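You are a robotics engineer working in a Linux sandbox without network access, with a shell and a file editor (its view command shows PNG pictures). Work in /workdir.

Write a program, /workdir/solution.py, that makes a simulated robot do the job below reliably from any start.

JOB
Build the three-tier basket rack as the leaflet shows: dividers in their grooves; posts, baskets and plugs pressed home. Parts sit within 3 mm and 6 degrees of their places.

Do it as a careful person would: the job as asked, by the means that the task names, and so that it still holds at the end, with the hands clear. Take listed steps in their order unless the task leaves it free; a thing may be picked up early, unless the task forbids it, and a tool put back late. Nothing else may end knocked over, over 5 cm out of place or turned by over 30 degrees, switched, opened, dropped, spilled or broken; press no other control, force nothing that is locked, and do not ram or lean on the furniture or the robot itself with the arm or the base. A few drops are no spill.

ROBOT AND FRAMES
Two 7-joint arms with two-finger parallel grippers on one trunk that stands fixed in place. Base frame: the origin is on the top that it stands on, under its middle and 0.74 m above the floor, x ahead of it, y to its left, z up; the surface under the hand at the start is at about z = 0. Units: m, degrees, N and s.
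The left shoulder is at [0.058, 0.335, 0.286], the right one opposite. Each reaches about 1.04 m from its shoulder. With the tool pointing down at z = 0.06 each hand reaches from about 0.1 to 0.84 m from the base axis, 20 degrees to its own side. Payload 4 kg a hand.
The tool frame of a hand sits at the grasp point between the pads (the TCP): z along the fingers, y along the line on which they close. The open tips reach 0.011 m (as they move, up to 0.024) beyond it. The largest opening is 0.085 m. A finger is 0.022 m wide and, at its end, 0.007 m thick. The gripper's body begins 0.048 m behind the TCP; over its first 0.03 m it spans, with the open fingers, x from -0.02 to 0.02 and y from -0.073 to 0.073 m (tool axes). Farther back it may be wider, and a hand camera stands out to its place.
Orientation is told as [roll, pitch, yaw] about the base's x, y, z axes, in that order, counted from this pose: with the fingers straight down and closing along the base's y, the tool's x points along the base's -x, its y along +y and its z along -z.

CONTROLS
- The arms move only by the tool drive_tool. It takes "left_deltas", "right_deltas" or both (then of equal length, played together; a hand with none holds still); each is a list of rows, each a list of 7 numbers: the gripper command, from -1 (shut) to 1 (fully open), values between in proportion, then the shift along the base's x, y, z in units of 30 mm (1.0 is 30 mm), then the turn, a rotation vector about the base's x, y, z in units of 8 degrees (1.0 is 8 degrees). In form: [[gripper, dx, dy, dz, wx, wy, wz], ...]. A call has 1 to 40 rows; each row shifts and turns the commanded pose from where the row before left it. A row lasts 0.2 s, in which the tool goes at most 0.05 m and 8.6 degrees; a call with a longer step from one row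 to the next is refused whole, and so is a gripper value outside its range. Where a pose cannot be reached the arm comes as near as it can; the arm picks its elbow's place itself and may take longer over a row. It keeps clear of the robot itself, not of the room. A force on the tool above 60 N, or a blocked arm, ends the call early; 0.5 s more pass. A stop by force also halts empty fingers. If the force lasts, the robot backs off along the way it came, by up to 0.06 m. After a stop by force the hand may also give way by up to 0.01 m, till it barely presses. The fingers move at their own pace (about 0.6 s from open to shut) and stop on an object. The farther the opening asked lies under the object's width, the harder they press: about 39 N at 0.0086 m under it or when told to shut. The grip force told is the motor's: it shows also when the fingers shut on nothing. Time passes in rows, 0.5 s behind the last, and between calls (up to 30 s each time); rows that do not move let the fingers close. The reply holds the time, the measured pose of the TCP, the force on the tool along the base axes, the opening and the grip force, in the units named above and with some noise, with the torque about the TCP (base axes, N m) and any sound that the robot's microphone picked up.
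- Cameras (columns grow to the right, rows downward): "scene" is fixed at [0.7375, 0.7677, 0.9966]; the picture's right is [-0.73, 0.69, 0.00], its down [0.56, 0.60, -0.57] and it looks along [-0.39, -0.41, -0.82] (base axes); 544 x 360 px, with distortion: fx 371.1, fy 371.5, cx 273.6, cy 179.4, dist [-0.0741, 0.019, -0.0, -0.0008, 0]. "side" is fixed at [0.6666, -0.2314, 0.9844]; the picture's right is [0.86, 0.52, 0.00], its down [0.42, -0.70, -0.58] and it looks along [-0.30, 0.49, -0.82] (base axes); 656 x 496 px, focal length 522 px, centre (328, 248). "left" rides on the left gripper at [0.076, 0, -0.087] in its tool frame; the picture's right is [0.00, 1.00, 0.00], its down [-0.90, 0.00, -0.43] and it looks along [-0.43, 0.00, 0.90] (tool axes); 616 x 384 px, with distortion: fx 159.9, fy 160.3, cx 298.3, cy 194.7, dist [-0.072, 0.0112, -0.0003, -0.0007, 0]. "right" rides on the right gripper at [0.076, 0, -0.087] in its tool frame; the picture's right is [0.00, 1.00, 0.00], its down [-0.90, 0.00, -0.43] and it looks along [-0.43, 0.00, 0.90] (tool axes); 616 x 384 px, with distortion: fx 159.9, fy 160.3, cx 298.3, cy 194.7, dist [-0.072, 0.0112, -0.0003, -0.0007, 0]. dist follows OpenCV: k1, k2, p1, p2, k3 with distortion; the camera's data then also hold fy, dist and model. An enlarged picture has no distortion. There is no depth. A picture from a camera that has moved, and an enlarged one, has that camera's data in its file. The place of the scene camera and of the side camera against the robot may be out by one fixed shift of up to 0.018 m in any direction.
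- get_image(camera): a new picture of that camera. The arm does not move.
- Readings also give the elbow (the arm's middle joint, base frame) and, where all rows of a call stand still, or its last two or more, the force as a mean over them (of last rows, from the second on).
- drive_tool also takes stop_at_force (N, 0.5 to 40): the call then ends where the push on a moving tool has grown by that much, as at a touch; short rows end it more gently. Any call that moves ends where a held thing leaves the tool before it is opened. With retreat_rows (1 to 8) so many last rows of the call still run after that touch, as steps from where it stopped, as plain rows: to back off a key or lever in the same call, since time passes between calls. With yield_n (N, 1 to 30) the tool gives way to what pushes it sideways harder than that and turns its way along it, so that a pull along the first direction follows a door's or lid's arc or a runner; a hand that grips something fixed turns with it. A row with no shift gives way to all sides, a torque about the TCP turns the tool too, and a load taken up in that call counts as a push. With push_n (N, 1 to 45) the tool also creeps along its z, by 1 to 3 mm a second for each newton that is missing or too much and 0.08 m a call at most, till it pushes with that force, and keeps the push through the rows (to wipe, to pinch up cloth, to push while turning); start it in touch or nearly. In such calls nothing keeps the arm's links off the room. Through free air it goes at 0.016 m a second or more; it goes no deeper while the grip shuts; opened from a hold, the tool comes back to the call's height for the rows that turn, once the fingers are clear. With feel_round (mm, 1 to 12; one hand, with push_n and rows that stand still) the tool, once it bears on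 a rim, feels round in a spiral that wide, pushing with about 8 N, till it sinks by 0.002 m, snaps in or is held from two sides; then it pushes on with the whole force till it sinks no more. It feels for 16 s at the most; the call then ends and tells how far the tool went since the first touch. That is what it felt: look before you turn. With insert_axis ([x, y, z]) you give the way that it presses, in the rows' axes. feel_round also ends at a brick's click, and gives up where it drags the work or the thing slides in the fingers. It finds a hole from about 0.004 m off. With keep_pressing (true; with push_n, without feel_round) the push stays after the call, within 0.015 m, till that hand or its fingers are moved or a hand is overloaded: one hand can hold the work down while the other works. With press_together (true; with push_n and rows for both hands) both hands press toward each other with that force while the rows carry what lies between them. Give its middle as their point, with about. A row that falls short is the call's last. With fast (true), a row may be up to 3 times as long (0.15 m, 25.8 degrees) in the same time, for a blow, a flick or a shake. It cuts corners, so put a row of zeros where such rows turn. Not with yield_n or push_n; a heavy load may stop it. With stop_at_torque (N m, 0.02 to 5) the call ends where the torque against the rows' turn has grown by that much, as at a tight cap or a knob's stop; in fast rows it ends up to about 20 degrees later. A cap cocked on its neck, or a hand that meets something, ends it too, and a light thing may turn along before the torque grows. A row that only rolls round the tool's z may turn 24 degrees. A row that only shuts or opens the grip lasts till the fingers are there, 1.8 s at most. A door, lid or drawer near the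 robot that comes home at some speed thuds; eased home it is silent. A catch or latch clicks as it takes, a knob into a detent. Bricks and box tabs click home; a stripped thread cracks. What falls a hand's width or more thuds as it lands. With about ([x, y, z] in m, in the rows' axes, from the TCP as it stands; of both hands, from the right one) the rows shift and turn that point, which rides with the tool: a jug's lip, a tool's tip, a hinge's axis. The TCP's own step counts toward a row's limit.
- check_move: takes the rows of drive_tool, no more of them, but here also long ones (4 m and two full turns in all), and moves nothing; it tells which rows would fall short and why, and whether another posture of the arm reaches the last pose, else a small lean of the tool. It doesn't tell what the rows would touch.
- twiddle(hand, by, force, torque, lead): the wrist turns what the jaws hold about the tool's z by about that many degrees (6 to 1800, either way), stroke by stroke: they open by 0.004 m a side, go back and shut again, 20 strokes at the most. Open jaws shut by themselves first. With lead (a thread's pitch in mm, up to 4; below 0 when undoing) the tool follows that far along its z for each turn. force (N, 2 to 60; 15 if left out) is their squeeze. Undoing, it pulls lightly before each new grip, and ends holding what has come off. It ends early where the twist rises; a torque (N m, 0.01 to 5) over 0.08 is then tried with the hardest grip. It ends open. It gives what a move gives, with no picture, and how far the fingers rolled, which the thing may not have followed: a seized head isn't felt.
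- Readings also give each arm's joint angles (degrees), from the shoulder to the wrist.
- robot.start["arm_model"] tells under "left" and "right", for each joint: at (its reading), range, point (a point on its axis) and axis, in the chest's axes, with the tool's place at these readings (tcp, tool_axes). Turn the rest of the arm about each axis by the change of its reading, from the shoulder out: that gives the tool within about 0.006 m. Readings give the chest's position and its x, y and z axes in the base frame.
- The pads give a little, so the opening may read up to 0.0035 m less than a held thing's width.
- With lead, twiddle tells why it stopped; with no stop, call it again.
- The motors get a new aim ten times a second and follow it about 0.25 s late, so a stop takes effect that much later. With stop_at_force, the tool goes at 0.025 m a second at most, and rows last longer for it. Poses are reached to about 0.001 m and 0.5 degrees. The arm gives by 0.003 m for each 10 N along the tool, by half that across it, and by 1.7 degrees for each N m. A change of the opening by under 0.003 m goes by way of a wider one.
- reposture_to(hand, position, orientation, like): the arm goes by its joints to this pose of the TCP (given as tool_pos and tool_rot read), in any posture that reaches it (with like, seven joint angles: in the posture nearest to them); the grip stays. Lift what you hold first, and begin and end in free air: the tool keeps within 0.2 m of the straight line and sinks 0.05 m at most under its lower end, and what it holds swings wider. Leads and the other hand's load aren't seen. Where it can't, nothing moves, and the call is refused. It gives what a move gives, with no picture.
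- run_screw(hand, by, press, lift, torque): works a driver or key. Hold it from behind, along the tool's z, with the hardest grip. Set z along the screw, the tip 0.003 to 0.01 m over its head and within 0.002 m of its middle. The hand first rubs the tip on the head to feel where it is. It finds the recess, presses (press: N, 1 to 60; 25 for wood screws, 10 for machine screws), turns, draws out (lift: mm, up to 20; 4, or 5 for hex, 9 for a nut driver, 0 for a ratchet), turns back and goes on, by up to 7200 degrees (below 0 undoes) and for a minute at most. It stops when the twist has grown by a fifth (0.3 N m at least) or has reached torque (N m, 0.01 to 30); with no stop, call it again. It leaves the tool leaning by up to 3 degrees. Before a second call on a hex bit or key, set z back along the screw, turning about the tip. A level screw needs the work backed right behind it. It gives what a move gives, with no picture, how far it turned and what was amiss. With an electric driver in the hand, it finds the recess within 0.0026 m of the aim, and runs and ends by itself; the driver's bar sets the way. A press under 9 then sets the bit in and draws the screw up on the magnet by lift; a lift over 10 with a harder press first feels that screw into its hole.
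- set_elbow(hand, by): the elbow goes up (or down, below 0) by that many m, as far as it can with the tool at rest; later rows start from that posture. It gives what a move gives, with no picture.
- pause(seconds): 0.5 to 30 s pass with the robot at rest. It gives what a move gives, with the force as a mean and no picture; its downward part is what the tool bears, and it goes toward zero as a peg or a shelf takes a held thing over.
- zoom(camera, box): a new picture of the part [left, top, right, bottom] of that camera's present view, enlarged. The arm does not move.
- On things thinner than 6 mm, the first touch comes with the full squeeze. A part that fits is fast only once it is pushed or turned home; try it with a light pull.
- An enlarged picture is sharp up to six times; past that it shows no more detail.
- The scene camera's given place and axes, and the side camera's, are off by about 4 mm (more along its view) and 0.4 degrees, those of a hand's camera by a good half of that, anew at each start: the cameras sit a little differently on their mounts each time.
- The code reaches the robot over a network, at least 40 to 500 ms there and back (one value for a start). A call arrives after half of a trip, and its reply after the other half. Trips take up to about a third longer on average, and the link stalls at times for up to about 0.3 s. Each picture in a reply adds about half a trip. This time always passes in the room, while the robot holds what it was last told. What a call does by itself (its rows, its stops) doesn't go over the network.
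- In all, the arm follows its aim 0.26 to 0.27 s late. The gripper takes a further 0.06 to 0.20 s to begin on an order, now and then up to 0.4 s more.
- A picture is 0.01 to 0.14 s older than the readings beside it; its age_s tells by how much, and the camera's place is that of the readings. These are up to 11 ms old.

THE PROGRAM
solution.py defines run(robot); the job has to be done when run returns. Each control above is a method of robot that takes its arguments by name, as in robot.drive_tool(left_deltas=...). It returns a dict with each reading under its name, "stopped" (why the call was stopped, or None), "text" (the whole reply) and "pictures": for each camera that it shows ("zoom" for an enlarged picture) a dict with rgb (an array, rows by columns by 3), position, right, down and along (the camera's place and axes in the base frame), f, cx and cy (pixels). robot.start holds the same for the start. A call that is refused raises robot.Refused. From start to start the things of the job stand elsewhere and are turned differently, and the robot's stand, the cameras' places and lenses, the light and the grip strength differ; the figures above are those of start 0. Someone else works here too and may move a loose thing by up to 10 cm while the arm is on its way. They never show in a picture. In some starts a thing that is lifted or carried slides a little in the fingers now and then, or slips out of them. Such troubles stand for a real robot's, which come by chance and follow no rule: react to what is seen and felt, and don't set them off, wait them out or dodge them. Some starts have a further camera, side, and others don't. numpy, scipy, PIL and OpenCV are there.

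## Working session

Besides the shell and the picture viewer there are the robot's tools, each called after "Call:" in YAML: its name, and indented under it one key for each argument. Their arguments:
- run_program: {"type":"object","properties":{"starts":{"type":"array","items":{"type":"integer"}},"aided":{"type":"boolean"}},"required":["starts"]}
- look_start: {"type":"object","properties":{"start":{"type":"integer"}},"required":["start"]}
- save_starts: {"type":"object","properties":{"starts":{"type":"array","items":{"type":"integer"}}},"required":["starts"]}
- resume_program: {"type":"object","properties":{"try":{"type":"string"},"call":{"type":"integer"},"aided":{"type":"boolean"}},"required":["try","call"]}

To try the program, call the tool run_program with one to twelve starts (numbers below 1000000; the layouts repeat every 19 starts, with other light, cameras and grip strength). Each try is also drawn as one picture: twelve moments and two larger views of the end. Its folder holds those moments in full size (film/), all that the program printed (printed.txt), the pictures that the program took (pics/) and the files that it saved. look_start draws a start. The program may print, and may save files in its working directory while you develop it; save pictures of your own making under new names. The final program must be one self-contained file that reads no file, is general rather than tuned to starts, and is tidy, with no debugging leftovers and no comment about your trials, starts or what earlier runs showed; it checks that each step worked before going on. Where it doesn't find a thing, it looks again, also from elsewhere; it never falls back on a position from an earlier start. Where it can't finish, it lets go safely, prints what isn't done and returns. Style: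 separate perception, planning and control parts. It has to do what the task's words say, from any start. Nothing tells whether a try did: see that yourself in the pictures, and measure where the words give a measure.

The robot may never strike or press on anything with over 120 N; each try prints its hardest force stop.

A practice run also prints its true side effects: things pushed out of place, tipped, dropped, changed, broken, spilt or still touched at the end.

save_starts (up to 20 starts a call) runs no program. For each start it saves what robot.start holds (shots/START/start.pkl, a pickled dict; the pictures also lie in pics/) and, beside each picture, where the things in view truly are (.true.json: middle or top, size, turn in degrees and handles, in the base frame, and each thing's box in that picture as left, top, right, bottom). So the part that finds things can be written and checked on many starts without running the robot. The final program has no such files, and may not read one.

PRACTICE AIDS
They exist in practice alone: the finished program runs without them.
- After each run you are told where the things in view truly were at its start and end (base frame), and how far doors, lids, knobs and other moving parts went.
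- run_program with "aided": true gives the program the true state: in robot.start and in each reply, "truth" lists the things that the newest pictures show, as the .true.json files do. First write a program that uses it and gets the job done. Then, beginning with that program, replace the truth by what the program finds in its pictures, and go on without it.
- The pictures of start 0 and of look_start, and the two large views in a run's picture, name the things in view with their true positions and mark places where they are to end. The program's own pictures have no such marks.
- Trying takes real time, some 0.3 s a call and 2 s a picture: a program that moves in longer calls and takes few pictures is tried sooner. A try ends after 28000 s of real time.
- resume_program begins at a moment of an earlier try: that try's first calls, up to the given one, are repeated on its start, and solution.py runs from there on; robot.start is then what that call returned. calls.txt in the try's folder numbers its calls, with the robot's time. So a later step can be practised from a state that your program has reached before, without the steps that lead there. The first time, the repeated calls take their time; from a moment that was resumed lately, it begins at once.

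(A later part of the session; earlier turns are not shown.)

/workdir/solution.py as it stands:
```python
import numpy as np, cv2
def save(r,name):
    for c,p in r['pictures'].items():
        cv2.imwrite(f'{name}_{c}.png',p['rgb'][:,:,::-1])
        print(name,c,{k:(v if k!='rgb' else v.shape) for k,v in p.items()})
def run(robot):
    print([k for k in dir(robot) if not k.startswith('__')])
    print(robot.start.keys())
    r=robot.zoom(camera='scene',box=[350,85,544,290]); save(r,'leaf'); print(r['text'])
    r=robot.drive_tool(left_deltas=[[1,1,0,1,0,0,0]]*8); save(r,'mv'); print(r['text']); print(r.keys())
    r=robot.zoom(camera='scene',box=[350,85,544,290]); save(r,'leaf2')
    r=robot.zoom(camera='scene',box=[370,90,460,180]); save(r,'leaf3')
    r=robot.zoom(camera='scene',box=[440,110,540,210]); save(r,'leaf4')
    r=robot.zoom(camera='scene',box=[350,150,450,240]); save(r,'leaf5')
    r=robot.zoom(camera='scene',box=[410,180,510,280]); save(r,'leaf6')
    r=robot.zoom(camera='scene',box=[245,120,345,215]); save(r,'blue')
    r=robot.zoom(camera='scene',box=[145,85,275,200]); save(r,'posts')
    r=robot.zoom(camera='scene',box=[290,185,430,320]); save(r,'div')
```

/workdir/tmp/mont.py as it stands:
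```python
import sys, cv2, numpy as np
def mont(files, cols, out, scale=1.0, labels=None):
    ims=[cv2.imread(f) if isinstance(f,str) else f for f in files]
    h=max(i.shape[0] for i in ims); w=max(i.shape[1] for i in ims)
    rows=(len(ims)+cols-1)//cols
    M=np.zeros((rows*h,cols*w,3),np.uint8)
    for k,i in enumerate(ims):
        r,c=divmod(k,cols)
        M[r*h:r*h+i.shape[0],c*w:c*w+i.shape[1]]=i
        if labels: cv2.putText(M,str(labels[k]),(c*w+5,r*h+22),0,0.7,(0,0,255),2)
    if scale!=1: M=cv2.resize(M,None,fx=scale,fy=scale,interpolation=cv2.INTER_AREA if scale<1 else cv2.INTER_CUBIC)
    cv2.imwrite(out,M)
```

View /workdir/tmp/m1.png

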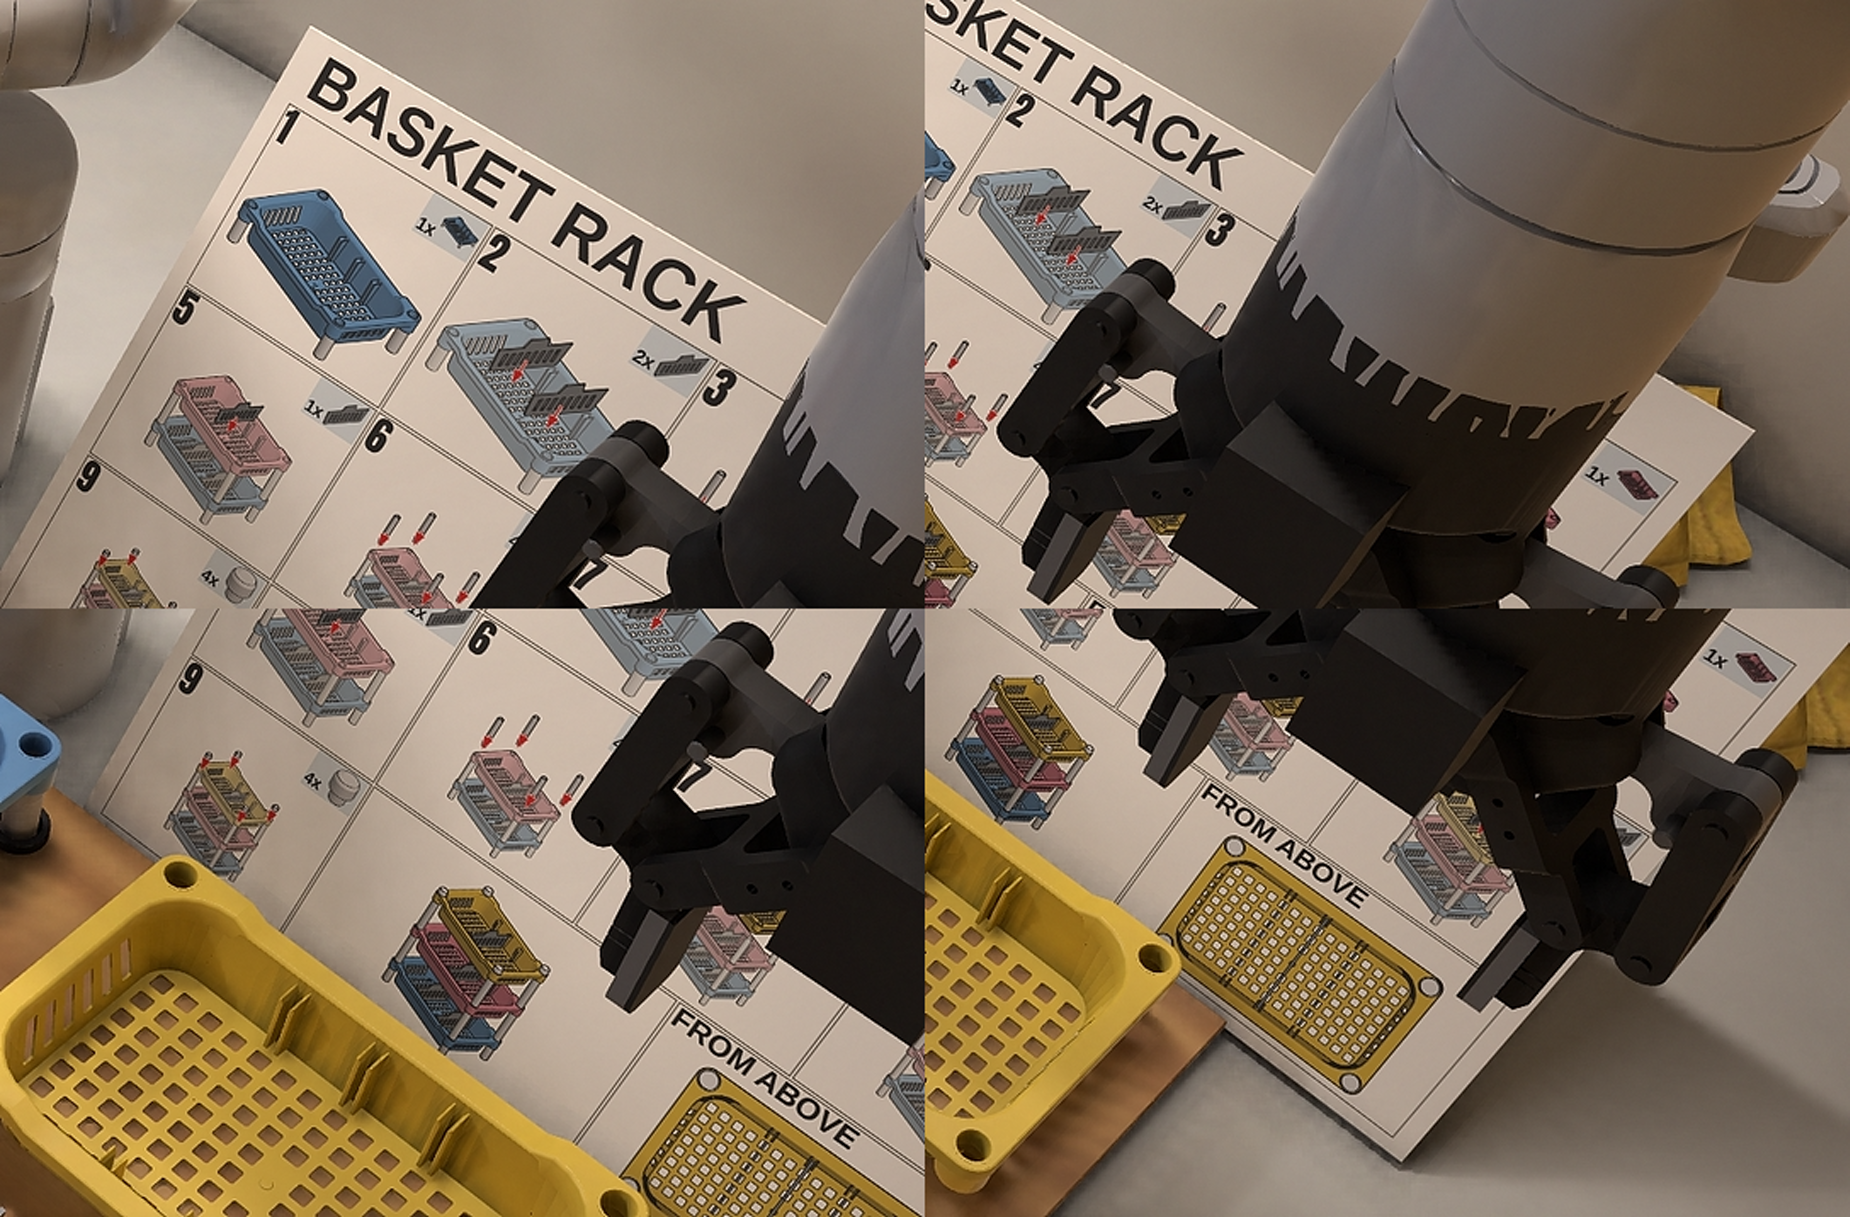

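View /workdir/tmp/m2.png

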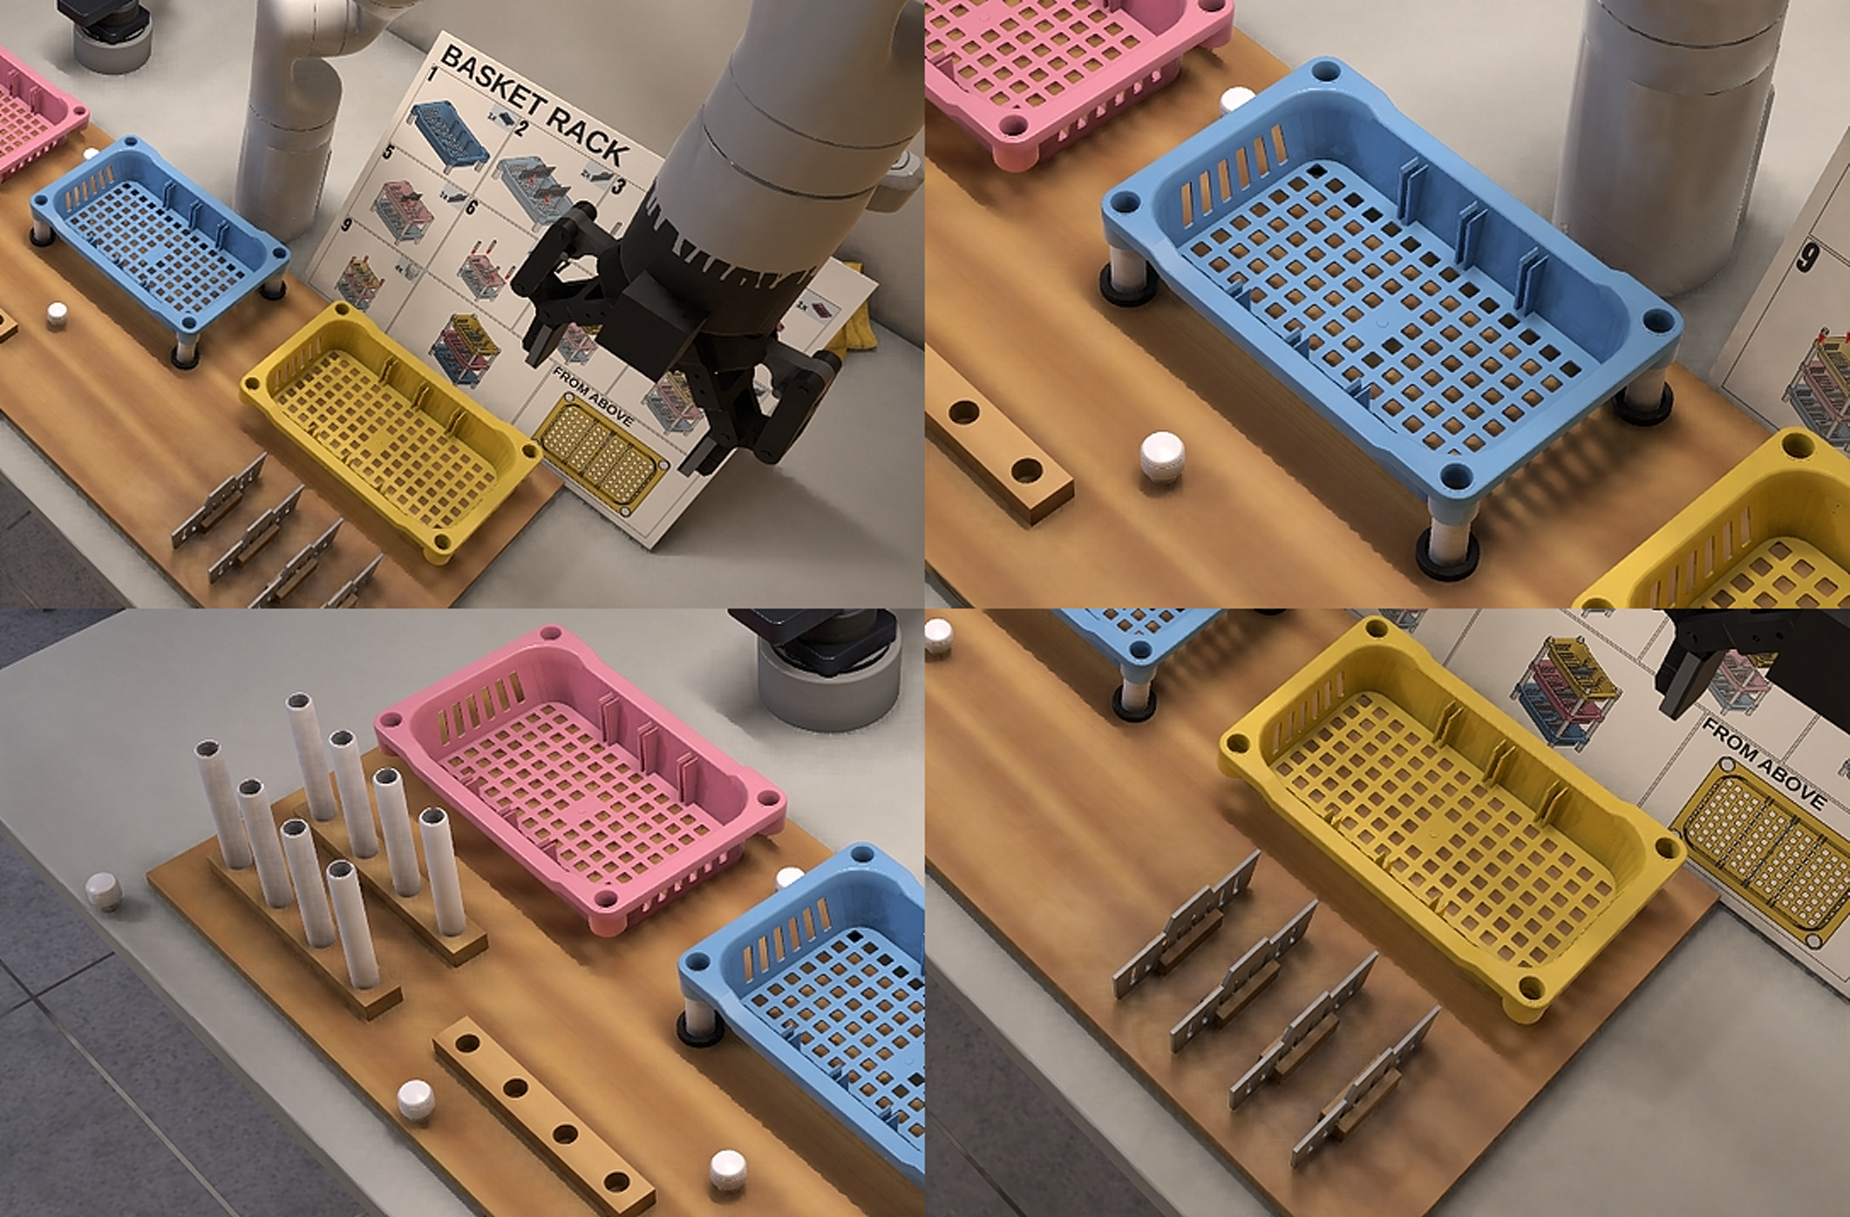

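View /workdir/runs/003_start7/film.png

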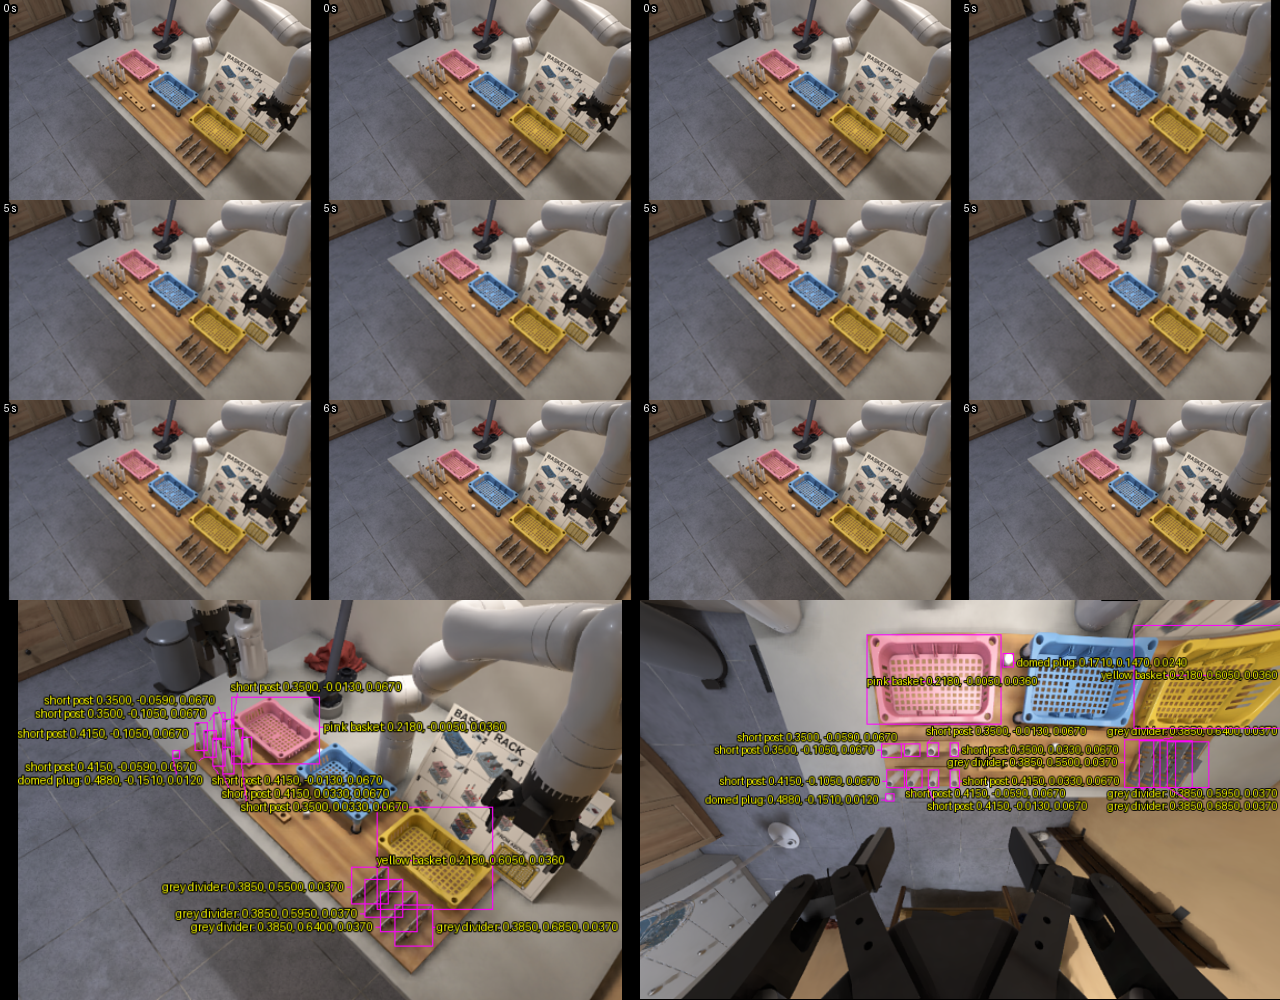

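```bash
cd /workdir; mkdir -p dev; cat > dev/lib0.py <<'E'
import numpy as np, cv2, pickle
from scipy.spatial.transform import Rotation as Rot
R0=np.diag([-1.,1,-1])
def rpy2R(rpy): return Rot.from_euler('xyz',rpy,degrees=True).as_matrix()@R0
class Bot:
    def __init__(s,robot):
        s.r=robot; s.last=robot.start; s.g={'left':1.,'right':1.}
    def pose(s,h): return np.array(s.last[h+'_tool_pos']),rpy2R(s.last[h+'_tool_rot'])
    def go(s,h,p=None,rpy=None,g=None,step=0.04,show=True,**kw):
        p0,Rs=s.pose(h)
        p=p0 if p is None else np.array(p,float)
        R=Rs if rpy is None else rpy2R(rpy)
        if g is not None: s.g[h]=g
        w=Rot.from_matrix(R@Rs.T).as_rotvec(degrees=True); d=p-p0
        n=int(max(1,np.ceil(np.linalg.norm(d)/step),np.ceil(np.linalg.norm(w)/8)))
        rows=[[s.g[h],*(d/n/0.03),*(w/n/8)]]*n
        rows=[[float(x) for x in r] for r in rows]
        for i in range(0,n,40):
            s.last=s.r.drive_tool(**{h+'_deltas':rows[i:i+40]},**kw)
        if show: s.show(h,p)
        return s.last
    def show(s,h,p=None):
        L=s.last
        print(L['t'],h,'aim',None if p is None else np.round(p,4),L[h+'_tool_pos'],L[h+'_tool_rot'],'F',L[h+'_contact_force'],'T',L[h+'_ft_torque'],'w',L[h+'_grip_width'],L[h+'_grasp_force'],'q',L[h+'_joint angles'],'stop',L['stopped'])
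        known=('t:','left_','right_','chest')
        for l in L['text'].split('\n'):
            if not l.startswith(known) and 'allow a turn' not in l: print('    >>',l[:400])
    def keep(s,p,name):
        cv2.imwrite(name+'.png',p['rgb'][:,:,::-1]); pickle.dump(p,open(name+'.pkl','wb')); return p
    def img(s,cam,name): return s.keep(s.r.get_image(camera=cam)['pictures'][cam],name)
    def zoom(s,cam,box,name): return s.keep(s.r.zoom(camera=cam,box=[int(b) for b in box])['pictures']['zoom'],name)
E
cat > dev/s1.py <<'E'
def run(robot):
    b=Bot(robot)
    b.go('left',[0.40,0.60,0.33],[0,0,90])
    b.go('left',[0.33,0.62,0.27],[0,0,179])
    b.go('left',[0.27,0.62,0.24],[0,-35,179])
    b.img('left','l0')
    b.zoom('left',[140,20,460,220],'l1')
    for i,x in enumerate([150,250,350]):
        for j,y in enumerate([30,100,170]):
            b.zoom('left',[x,y,x+128,y+80],f'l_{j}{i}')
E
cat dev/lib0.py dev/s1.py > solution.py
```

```text
(no output)
```

Call:
run_program:
  starts: [0]

```text
start 0: the program ran to its end; ended at 7 s after 14 calls; force stops 0; side effects: none; picture: runs/004_start0/film.png
truly, at the start (base frame, m): grey divider middle [0.385, 0.55, 0.037], turned 90.0 degrees; grey divider middle [0.385, 0.595, 0.037], turned 90.0 degrees; grey divider middle [0.385, 0.64, 0.037], turned 90.0 degrees; grey divider middle [0.385, 0.685, 0.037], turned 90.0 degrees; pink basket middle [0.192, -0.032, 0.036], turned 68.0 degrees; yellow basket middle [0.218, 0.605, 0.036], turned 90.0 degrees; short post middle [0.415, -0.105, 0.067], turned 90.0 degrees; short post middle [0.415, -0.059, 0.067], turned 90.0 degrees; short post middle [0.415, -0.013, 0.067], turned 90.0 degrees; short post middle [0.415, 0.033, 0.067],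 turned 90.0 degrees; short post middle [0.35, -0.105, 0.067], turned 90.0 degrees; short post middle [0.35, -0.059, 0.067], turned 90.0 degrees; short post middle [0.35, -0.013, 0.067], turned 90.0 degrees; short post middle [0.35, 0.033, 0.067], turned 90.0 degrees; domed plug middle [0.343, 0.125, 0.024], turned -44.0 degrees; domed plug middle [0.484, 0.213, 0.012], turned 135.0 degrees
truly, at the end (base frame, m): grey divider middle [0.385, 0.55, 0.037], turned 90.0 degrees; grey divider middle [0.385, 0.595, 0.037], turned 90.0 degrees; grey divider middle [0.385, 0.64, 0.037], turned 90.0 degrees; grey divider middle [0.385, 0.685, 0.037], turned 90.0 degrees; pink basket middle [0.192, -0.032, 0.036], turned 68.0 degrees; yellow basket middle [0.218, 0.605, 0.036], turned 90.0 degrees; short post middle [0.415, -0.105, 0.067], turned 90.0 degrees; short post middle [0.415, -0.059, 0.067], turned 90.0 degrees; short post middle [0.415, -0.013, 0.067], turned 90.0 degrees; short post middle [0.415, 0.033, 0.067], turned 90.0 degrees; short post middle [0.35, -0.105, 0.067], turned 90.0 degrees; short post middle [0.35, -0.059, 0.067], turned 90.0 degrees; short post middle [0.35, -0.013, 0.067], turned 90.0 degrees; short post middle [0.35, 0.033, 0.067], turned 90.0 degrees; domed plug middle [0.343, 0.125, 0.024], turned -44.0 degrees; domed plug middle [0.484, 0.213, 0.012], turned 135.0 degrees
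3.6 left aim [0.4  0.6  0.33] [0.402, 0.6002, 0.3308] [0.0, -0.1, 89.8] F [-0.4, 0.5, -0.3] T [-0.04, -0.02, 0.0] w 0.0852 0.0 q [4.2, 58.4, 117.6, 83.0, -57.9, 117.0, -175.2] stop None
4.5 left aim [0.33 0.62 0.27] [0.3993, 0.6011, 0.3288] [0.0, 0.0, 91.1] F [0.3, 0.8, 0.4] T [0.03, 0.0, 0.03] w 0.0852 0.0 q [3.8, 59.0, 118.3, 83.5, -58.3, 117.6, -175.4] stop None
    >> left hand out of reach, approached as far as the arm can: row 1 (row 1: joint 6, 7 at its end (1 is at the shoulder); short by 0.005 m and 6.0 degrees)
5.2 left aim [0.27 0.62 0.24] [0.3972, 0.6005, 0.3273] [-0.1, -0.7, 91.9] F [0.4, 0.5, 0.2] T [0.01, -0.01, 0.02] w 0.0852 0.1 q [4.3, 59.3, 119.0, 84.6, -58.2, 116.9, -175.6] stop None
    >> left hand out of reach, approached as far as the arm can: row 1 (row 1: joint 6, 7 at its end (1 is at the shoulder); short by 0.01 m and 7.0 degrees)
```

```bash
cd /workdir; cat > dev/s1.py <<'E'
def run(robot):
    b=Bot(robot)
    b.go('left',[0.40,0.60,0.30],[0,0,-90])
    b.go('left',[0.33,0.62,0.25],[0,0,-179])
    b.go('left',[0.24,0.62,0.22],[0,-25,-179])
    b.img('left','l0')
    b.zoom('left',[140,20,460,220],'l1')
    for i,x in enumerate([170,250,330]):
        for j,y in enumerate([40,100,160]):
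            b.zoom('left',[x,y,x+112,y+70],f'l_{j}{i}')
E
cat dev/lib0.py dev/s1.py > solution.py
```

```text
(no output)
```

Call:
run_program:
  starts: [0]
  aided: true

```text
start 0: the program ran to its end; ended at 9 s after 14 calls; force stops 0; side effects: none; picture: runs/005_start0/film.png
truly, at the start (base frame, m): grey divider middle [0.385, 0.55, 0.037], turned 90.0 degrees; grey divider middle [0.385, 0.595, 0.037], turned 90.0 degrees; grey divider middle [0.385, 0.64, 0.037], turned 90.0 degrees; grey divider middle [0.385, 0.685, 0.037], turned 90.0 degrees; pink basket middle [0.192, -0.032, 0.036], turned 68.0 degrees; yellow basket middle [0.218, 0.605, 0.036], turned 90.0 degrees; short post middle [0.415, -0.105, 0.067], turned 90.0 degrees; short post middle [0.415, -0.059, 0.067], turned 90.0 degrees; short post middle [0.415, -0.013, 0.067], turned 90.0 degrees; short post middle [0.415, 0.033, 0.067], turned 90.0 degrees; short post middle [0.35, -0.105, 0.067], turned 90.0 degrees; short post middle [0.35, -0.059, 0.067], turned 90.0 degrees; short post middle [0.35, -0.013, 0.067], turned 90.0 degrees; short post middle [0.35, 0.033, 0.067], turned 90.0 degrees; domed plug middle [0.343, 0.125, 0.024], turned -44.0 degrees; domed plug middle [0.484, 0.213, 0.012], turned 135.0 degrees
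truly, at the end (base frame, m): grey divider middle [0.385, 0.55, 0.037], turned 90.0 degrees; grey divider middle [0.385, 0.595, 0.037], turned 90.0 degrees; grey divider middle [0.385, 0.64, 0.037], turned 90.0 degrees; grey divider middle [0.385, 0.685, 0.037], turned 90.0 degrees; pink basket middle [0.192, -0.032, 0.036], turned 68.0 degrees; yellow basket middle [0.218, 0.605, 0.036], turned 90.0 degrees; short post middle [0.415, -0.105, 0.067], turned 90.0 degrees; short post middle [0.415, -0.059, 0.067], turned 90.0 degrees; short post middle [0.415, -0.013, 0.067], turned 90.0 degrees; short post middle [0.415, 0.033, 0.067], turned 90.0 degrees; short post middle [0.35, -0.105, 0.067], turned 90.0 degrees; short post middle [0.35, -0.059, 0.067], turned 90.0 degrees; short post middle [0.35, -0.013, 0.067], turned 90.0 degrees; short post middle [0.35, 0.033, 0.067], turned 90.0 degrees; domed plug middle [0.343, 0.125, 0.024], turned -44.0 degrees; domed plug middle [0.484, 0.213, 0.012], turned 135.0 degrees
3.1 left aim [0.4 0.6 0.3] [0.4018, 0.6007, 0.3004] [-0.3, 0.0, -90.0] F [-0.1, 0.5, -0.3] T [-0.04, 0.01, 0.0] w 0.0852 0.0 q [-32.2, 18.2, 8.6, 85.8, -2.6, 76.4, -48.9] stop None
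6.1 left aim [0.33 0.62 0.25] [0.3282, 0.6177, 0.2508] [0.4, -0.1, -179.3] F [0.4, 0.1, -0.7] T [0.01, 0.03, 0.02] w 0.0852 0.1 q [-50.2, 15.3, -3.6, 99.5, 0.9, 65.6, 45.6] stop None
7.5 left aim [0.24 0.62 0.22] [0.2398, 0.6197, 0.2216] [-0.2, -25.0, -178.6] F [0.1, -1.2, -0.2] T [0.03, -0.03, -0.01] w 0.0852 0.1 q [-44.6, 22.8, -1.7, 100.3, 17.6, 76.6, 34.5] stop None
```

```bash
cd /workdir; cat > tmp/rect.py <<'E'
import sys,pickle,cv2,numpy as np
sys.path.insert(0,'tmp')
from mont import mont
d='runs/005_start0/'
mont([d+'l0.png',d+'l1.png'],2,'tmp/m1.png',scale=1.5)
mont([d+f'l_{j}{i}.png' for j in range(3) for i in range(3)],3,'tmp/m2.png')
E
python3 tmp/rect.py
```

```text
(no output)
```

View /workdir/tmp/m1.png

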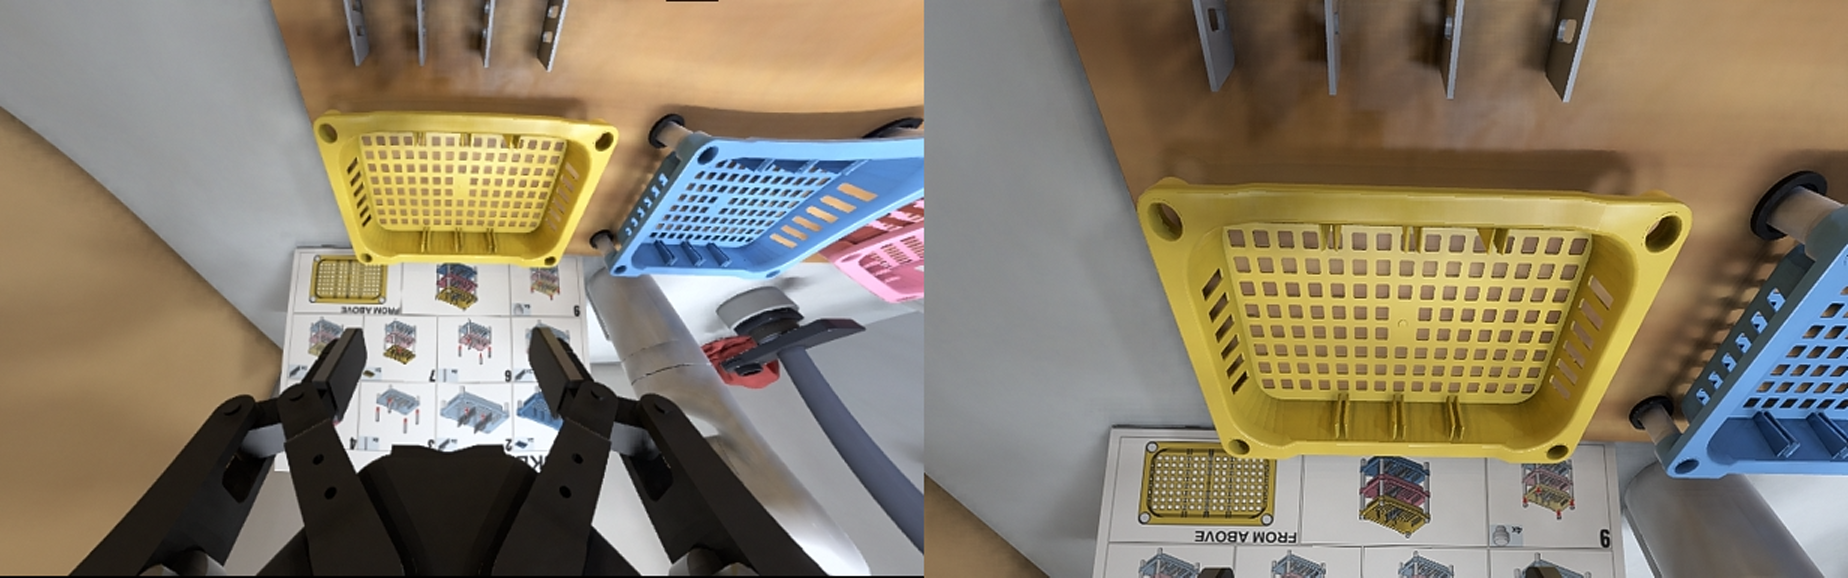

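View /workdir/tmp/m2.png

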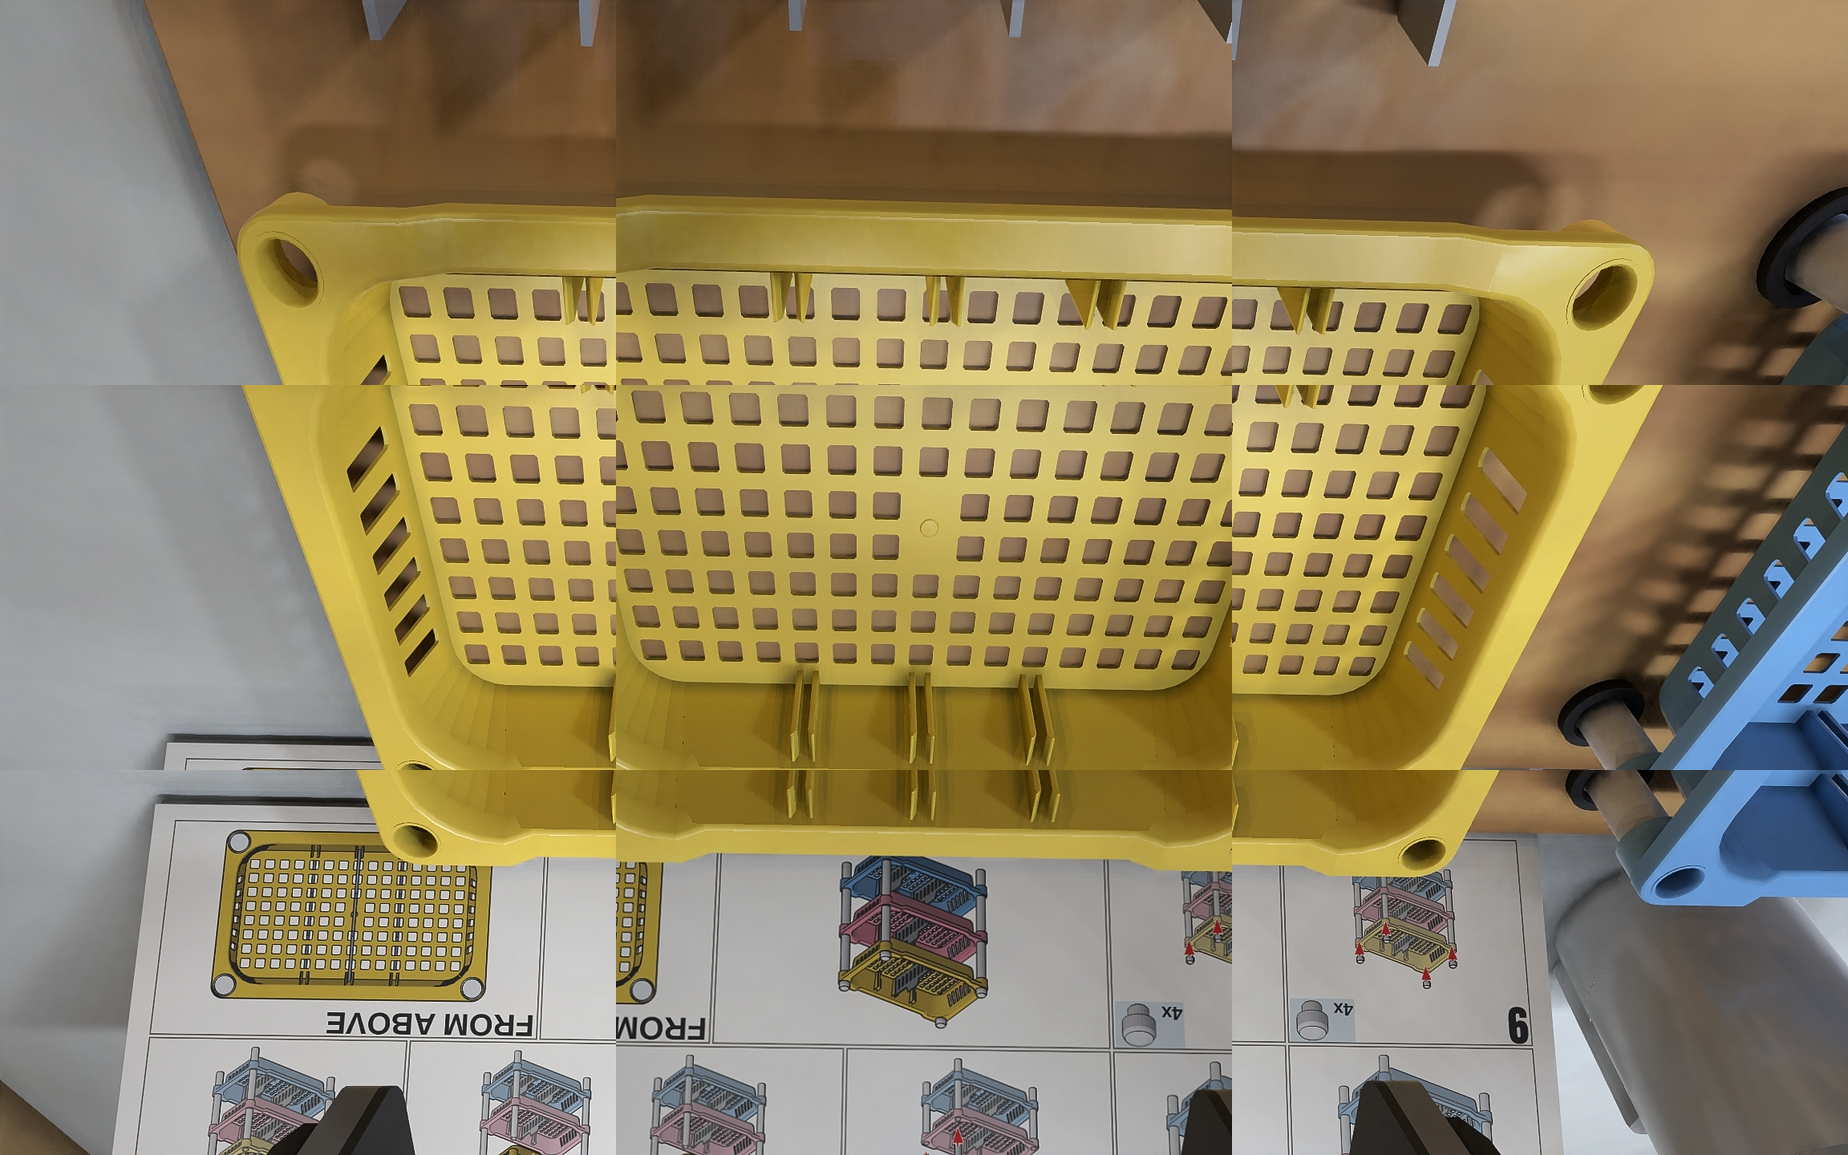

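```bash
cd /workdir; cat > dev/s1.py <<'E'
def run(robot):
    b=Bot(robot)
    b.go('left',[0.40,0.60,0.30],[0,0,-90])
    b.go('left',[0.33,0.62,0.30],[0,0,-179])
    b.go('left',[0.20,0.62,0.30],[0,-55,-179])
    b.img('left','l0')
    b.zoom('left',[140,20,460,220],'l1')
    for i,x in enumerate([170,250,330]):
        for j,y in enumerate([40,100,160]):
            b.zoom('left',[x,y,x+112,y+70],f'l_{j}{i}')
E
cat dev/lib0.py dev/s1.py > solution.py; python3 -c "
exec(open('dev/lib0.py').read())
print(rpy2R([0,-25,-179]).round(2))
import pickle; p=pickle.load(open('runs/005_start0/l0.pkl','rb')); print({k:v for k,v in p.items() if k!='rgb'})"
```

```text
[[ 0.91  0.02 -0.42]
 [ 0.02 -1.   -0.01]
 [-0.42  0.   -0.91]]
{'position': array([0.3459, 0.6219, 0.2683]), 'right': array([ 0.0225, -0.9997, -0.0036]), 'down': array([-0.6354, -0.0171,  0.7719]), 'along': array([-0.7718, -0.0151, -0.6356]), 'f': 159.9, 'cx': 298.3, 'cy': 194.7, 'fy': 160.3, 'dist': array([-0.072 ,  0.0112, -0.0003, -0.0007,  0.    ]), 'model': 'radial', 'age_s': 0.025}
```

Call:
run_program:
  starts: [0]
  aided: true

```text
start 0: the program ran to its end; ended at 10 s after 14 calls; force stops 0; side effects: none; picture: runs/006_start0/film.png
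truly, at the start (base frame, m): grey divider middle [0.385, 0.55, 0.037], turned 90.0 degrees; grey divider middle [0.385, 0.595, 0.037], turned 90.0 degrees; grey divider middle [0.385, 0.64, 0.037], turned 90.0 degrees; grey divider middle [0.385, 0.685, 0.037], turned 90.0 degrees; pink basket middle [0.192, -0.032, 0.036], turned 68.0 degrees; yellow basket middle [0.218, 0.605, 0.036], turned 90.0 degrees; short post middle [0.415, -0.105, 0.067], turned 90.0 degrees; short post middle [0.415, -0.059, 0.067], turned 90.0 degrees; short post middle [0.415, -0.013, 0.067], turned 90.0 degrees; short post middle [0.415, 0.033, 0.067], turned 90.0 degrees; short post middle [0.35, -0.105, 0.067], turned 90.0 degrees; short post middle [0.35, -0.059, 0.067], turned 90.0 degrees; short post middle [0.35, -0.013, 0.067], turned 90.0 degrees; short post middle [0.35, 0.033, 0.067], turned 90.0 degrees; domed plug middle [0.343, 0.125, 0.024], turned -44.0 degrees; domed plug middle [0.484, 0.213, 0.012], turned 135.0 degrees
truly, at the end (base frame, m): grey divider middle [0.385, 0.55, 0.037], turned 90.0 degrees; grey divider middle [0.385, 0.595, 0.037], turned 90.0 degrees; grey divider middle [0.385, 0.64, 0.037], turned 90.0 degrees; grey divider middle [0.385, 0.685, 0.037], turned 90.0 degrees; pink basket middle [0.192, -0.032, 0.036], turned 68.0 degrees; yellow basket middle [0.218, 0.605, 0.036], turned 90.0 degrees; short post middle [0.415, -0.105, 0.067], turned 90.0 degrees; short post middle [0.415, -0.059, 0.067], turned 90.0 degrees; short post middle [0.415, -0.013, 0.067], turned 90.0 degrees; short post middle [0.415, 0.033, 0.067], turned 90.0 degrees; short post middle [0.35, -0.105, 0.067], turned 90.0 degrees; short post middle [0.35, -0.059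, 0.067], turned 90.0 degrees; short post middle [0.35, -0.013, 0.067], turned 90.0 degrees; short post middle [0.35, 0.033, 0.067], turned 90.0 degrees; domed plug middle [0.343, 0.125, 0.024], turned -44.0 degrees; domed plug middle [0.484, 0.213, 0.012], turned 135.0 degrees
3.1 left aim [0.4 0.6 0.3] [0.4018, 0.6007, 0.3004] [-0.3, 0.0, -90.0] F [-0.1, 0.5, -0.3] T [-0.04, 0.01, 0.0] w 0.0852 0.0 q [-32.2, 18.2, 8.6, 85.8, -2.6, 76.4, -48.9] stop None
6.1 left aim [0.33 0.62 0.3 ] [0.3279, 0.6175, 0.3007] [0.4, 0.1, -179.4] F [0.3, 0.0, -0.7] T [0.01, 0.02, 0.02] w 0.0852 0.1 q [-49.3, 12.6, -2.3, 93.3, 0.1, 74.2, 46.4] stop None
8.1 left aim [0.2  0.62 0.3 ] [0.199, 0.6224, 0.2996] [-0.3, -55.3, -178.4] F [0.5, -1.2, -0.9] T [0.03, 0.05, -0.01] w 0.0852 0.1 q [-36.7, 32.4, 0.9, 89.2, 30.0, 105.2, 31.5] stop None
```

```bash
cd /workdir; cat > tmp/rect.py <<'E'
import sys,pickle,cv2,numpy as np,glob
d=sorted(glob.glob('runs/*'))[-1]+'/'
S=5.5
W,H=int(300*S),int(220*S)
M=np.zeros((H,W,3),np.uint8)
f0=159.9*S; cx0=(298.3-150)*S; cy0=(194.7-20)*S
for n in ['l1']+[f'l_{j}{i}' for j in range(3) for i in range(3)]:
    p=pickle.load(open(d+n+'.pkl','rb'))
    k=f0/p['f']
    A=np.array([[k,0,cx0-k*p['cx']],[0,k,cy0-k*p['cy']]])
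    im=cv2.warpAffine(p['rgb'][:,:,::-1].copy(),A,(W,H),flags=cv2.INTER_CUBIC)
    m=cv2.warpAffine(np.ones(p['rgb'].shape[:2],np.uint8),A,(W,H),flags=cv2.INTER_NEAREST)
    m=cv2.erode(m,np.ones((5,5)))>0
    M[m]=im[m]
cv2.imwrite('tmp/m1.png',M[::-1,::-1])
E
python3 tmp/rect.py
```

```text
(no output)
```

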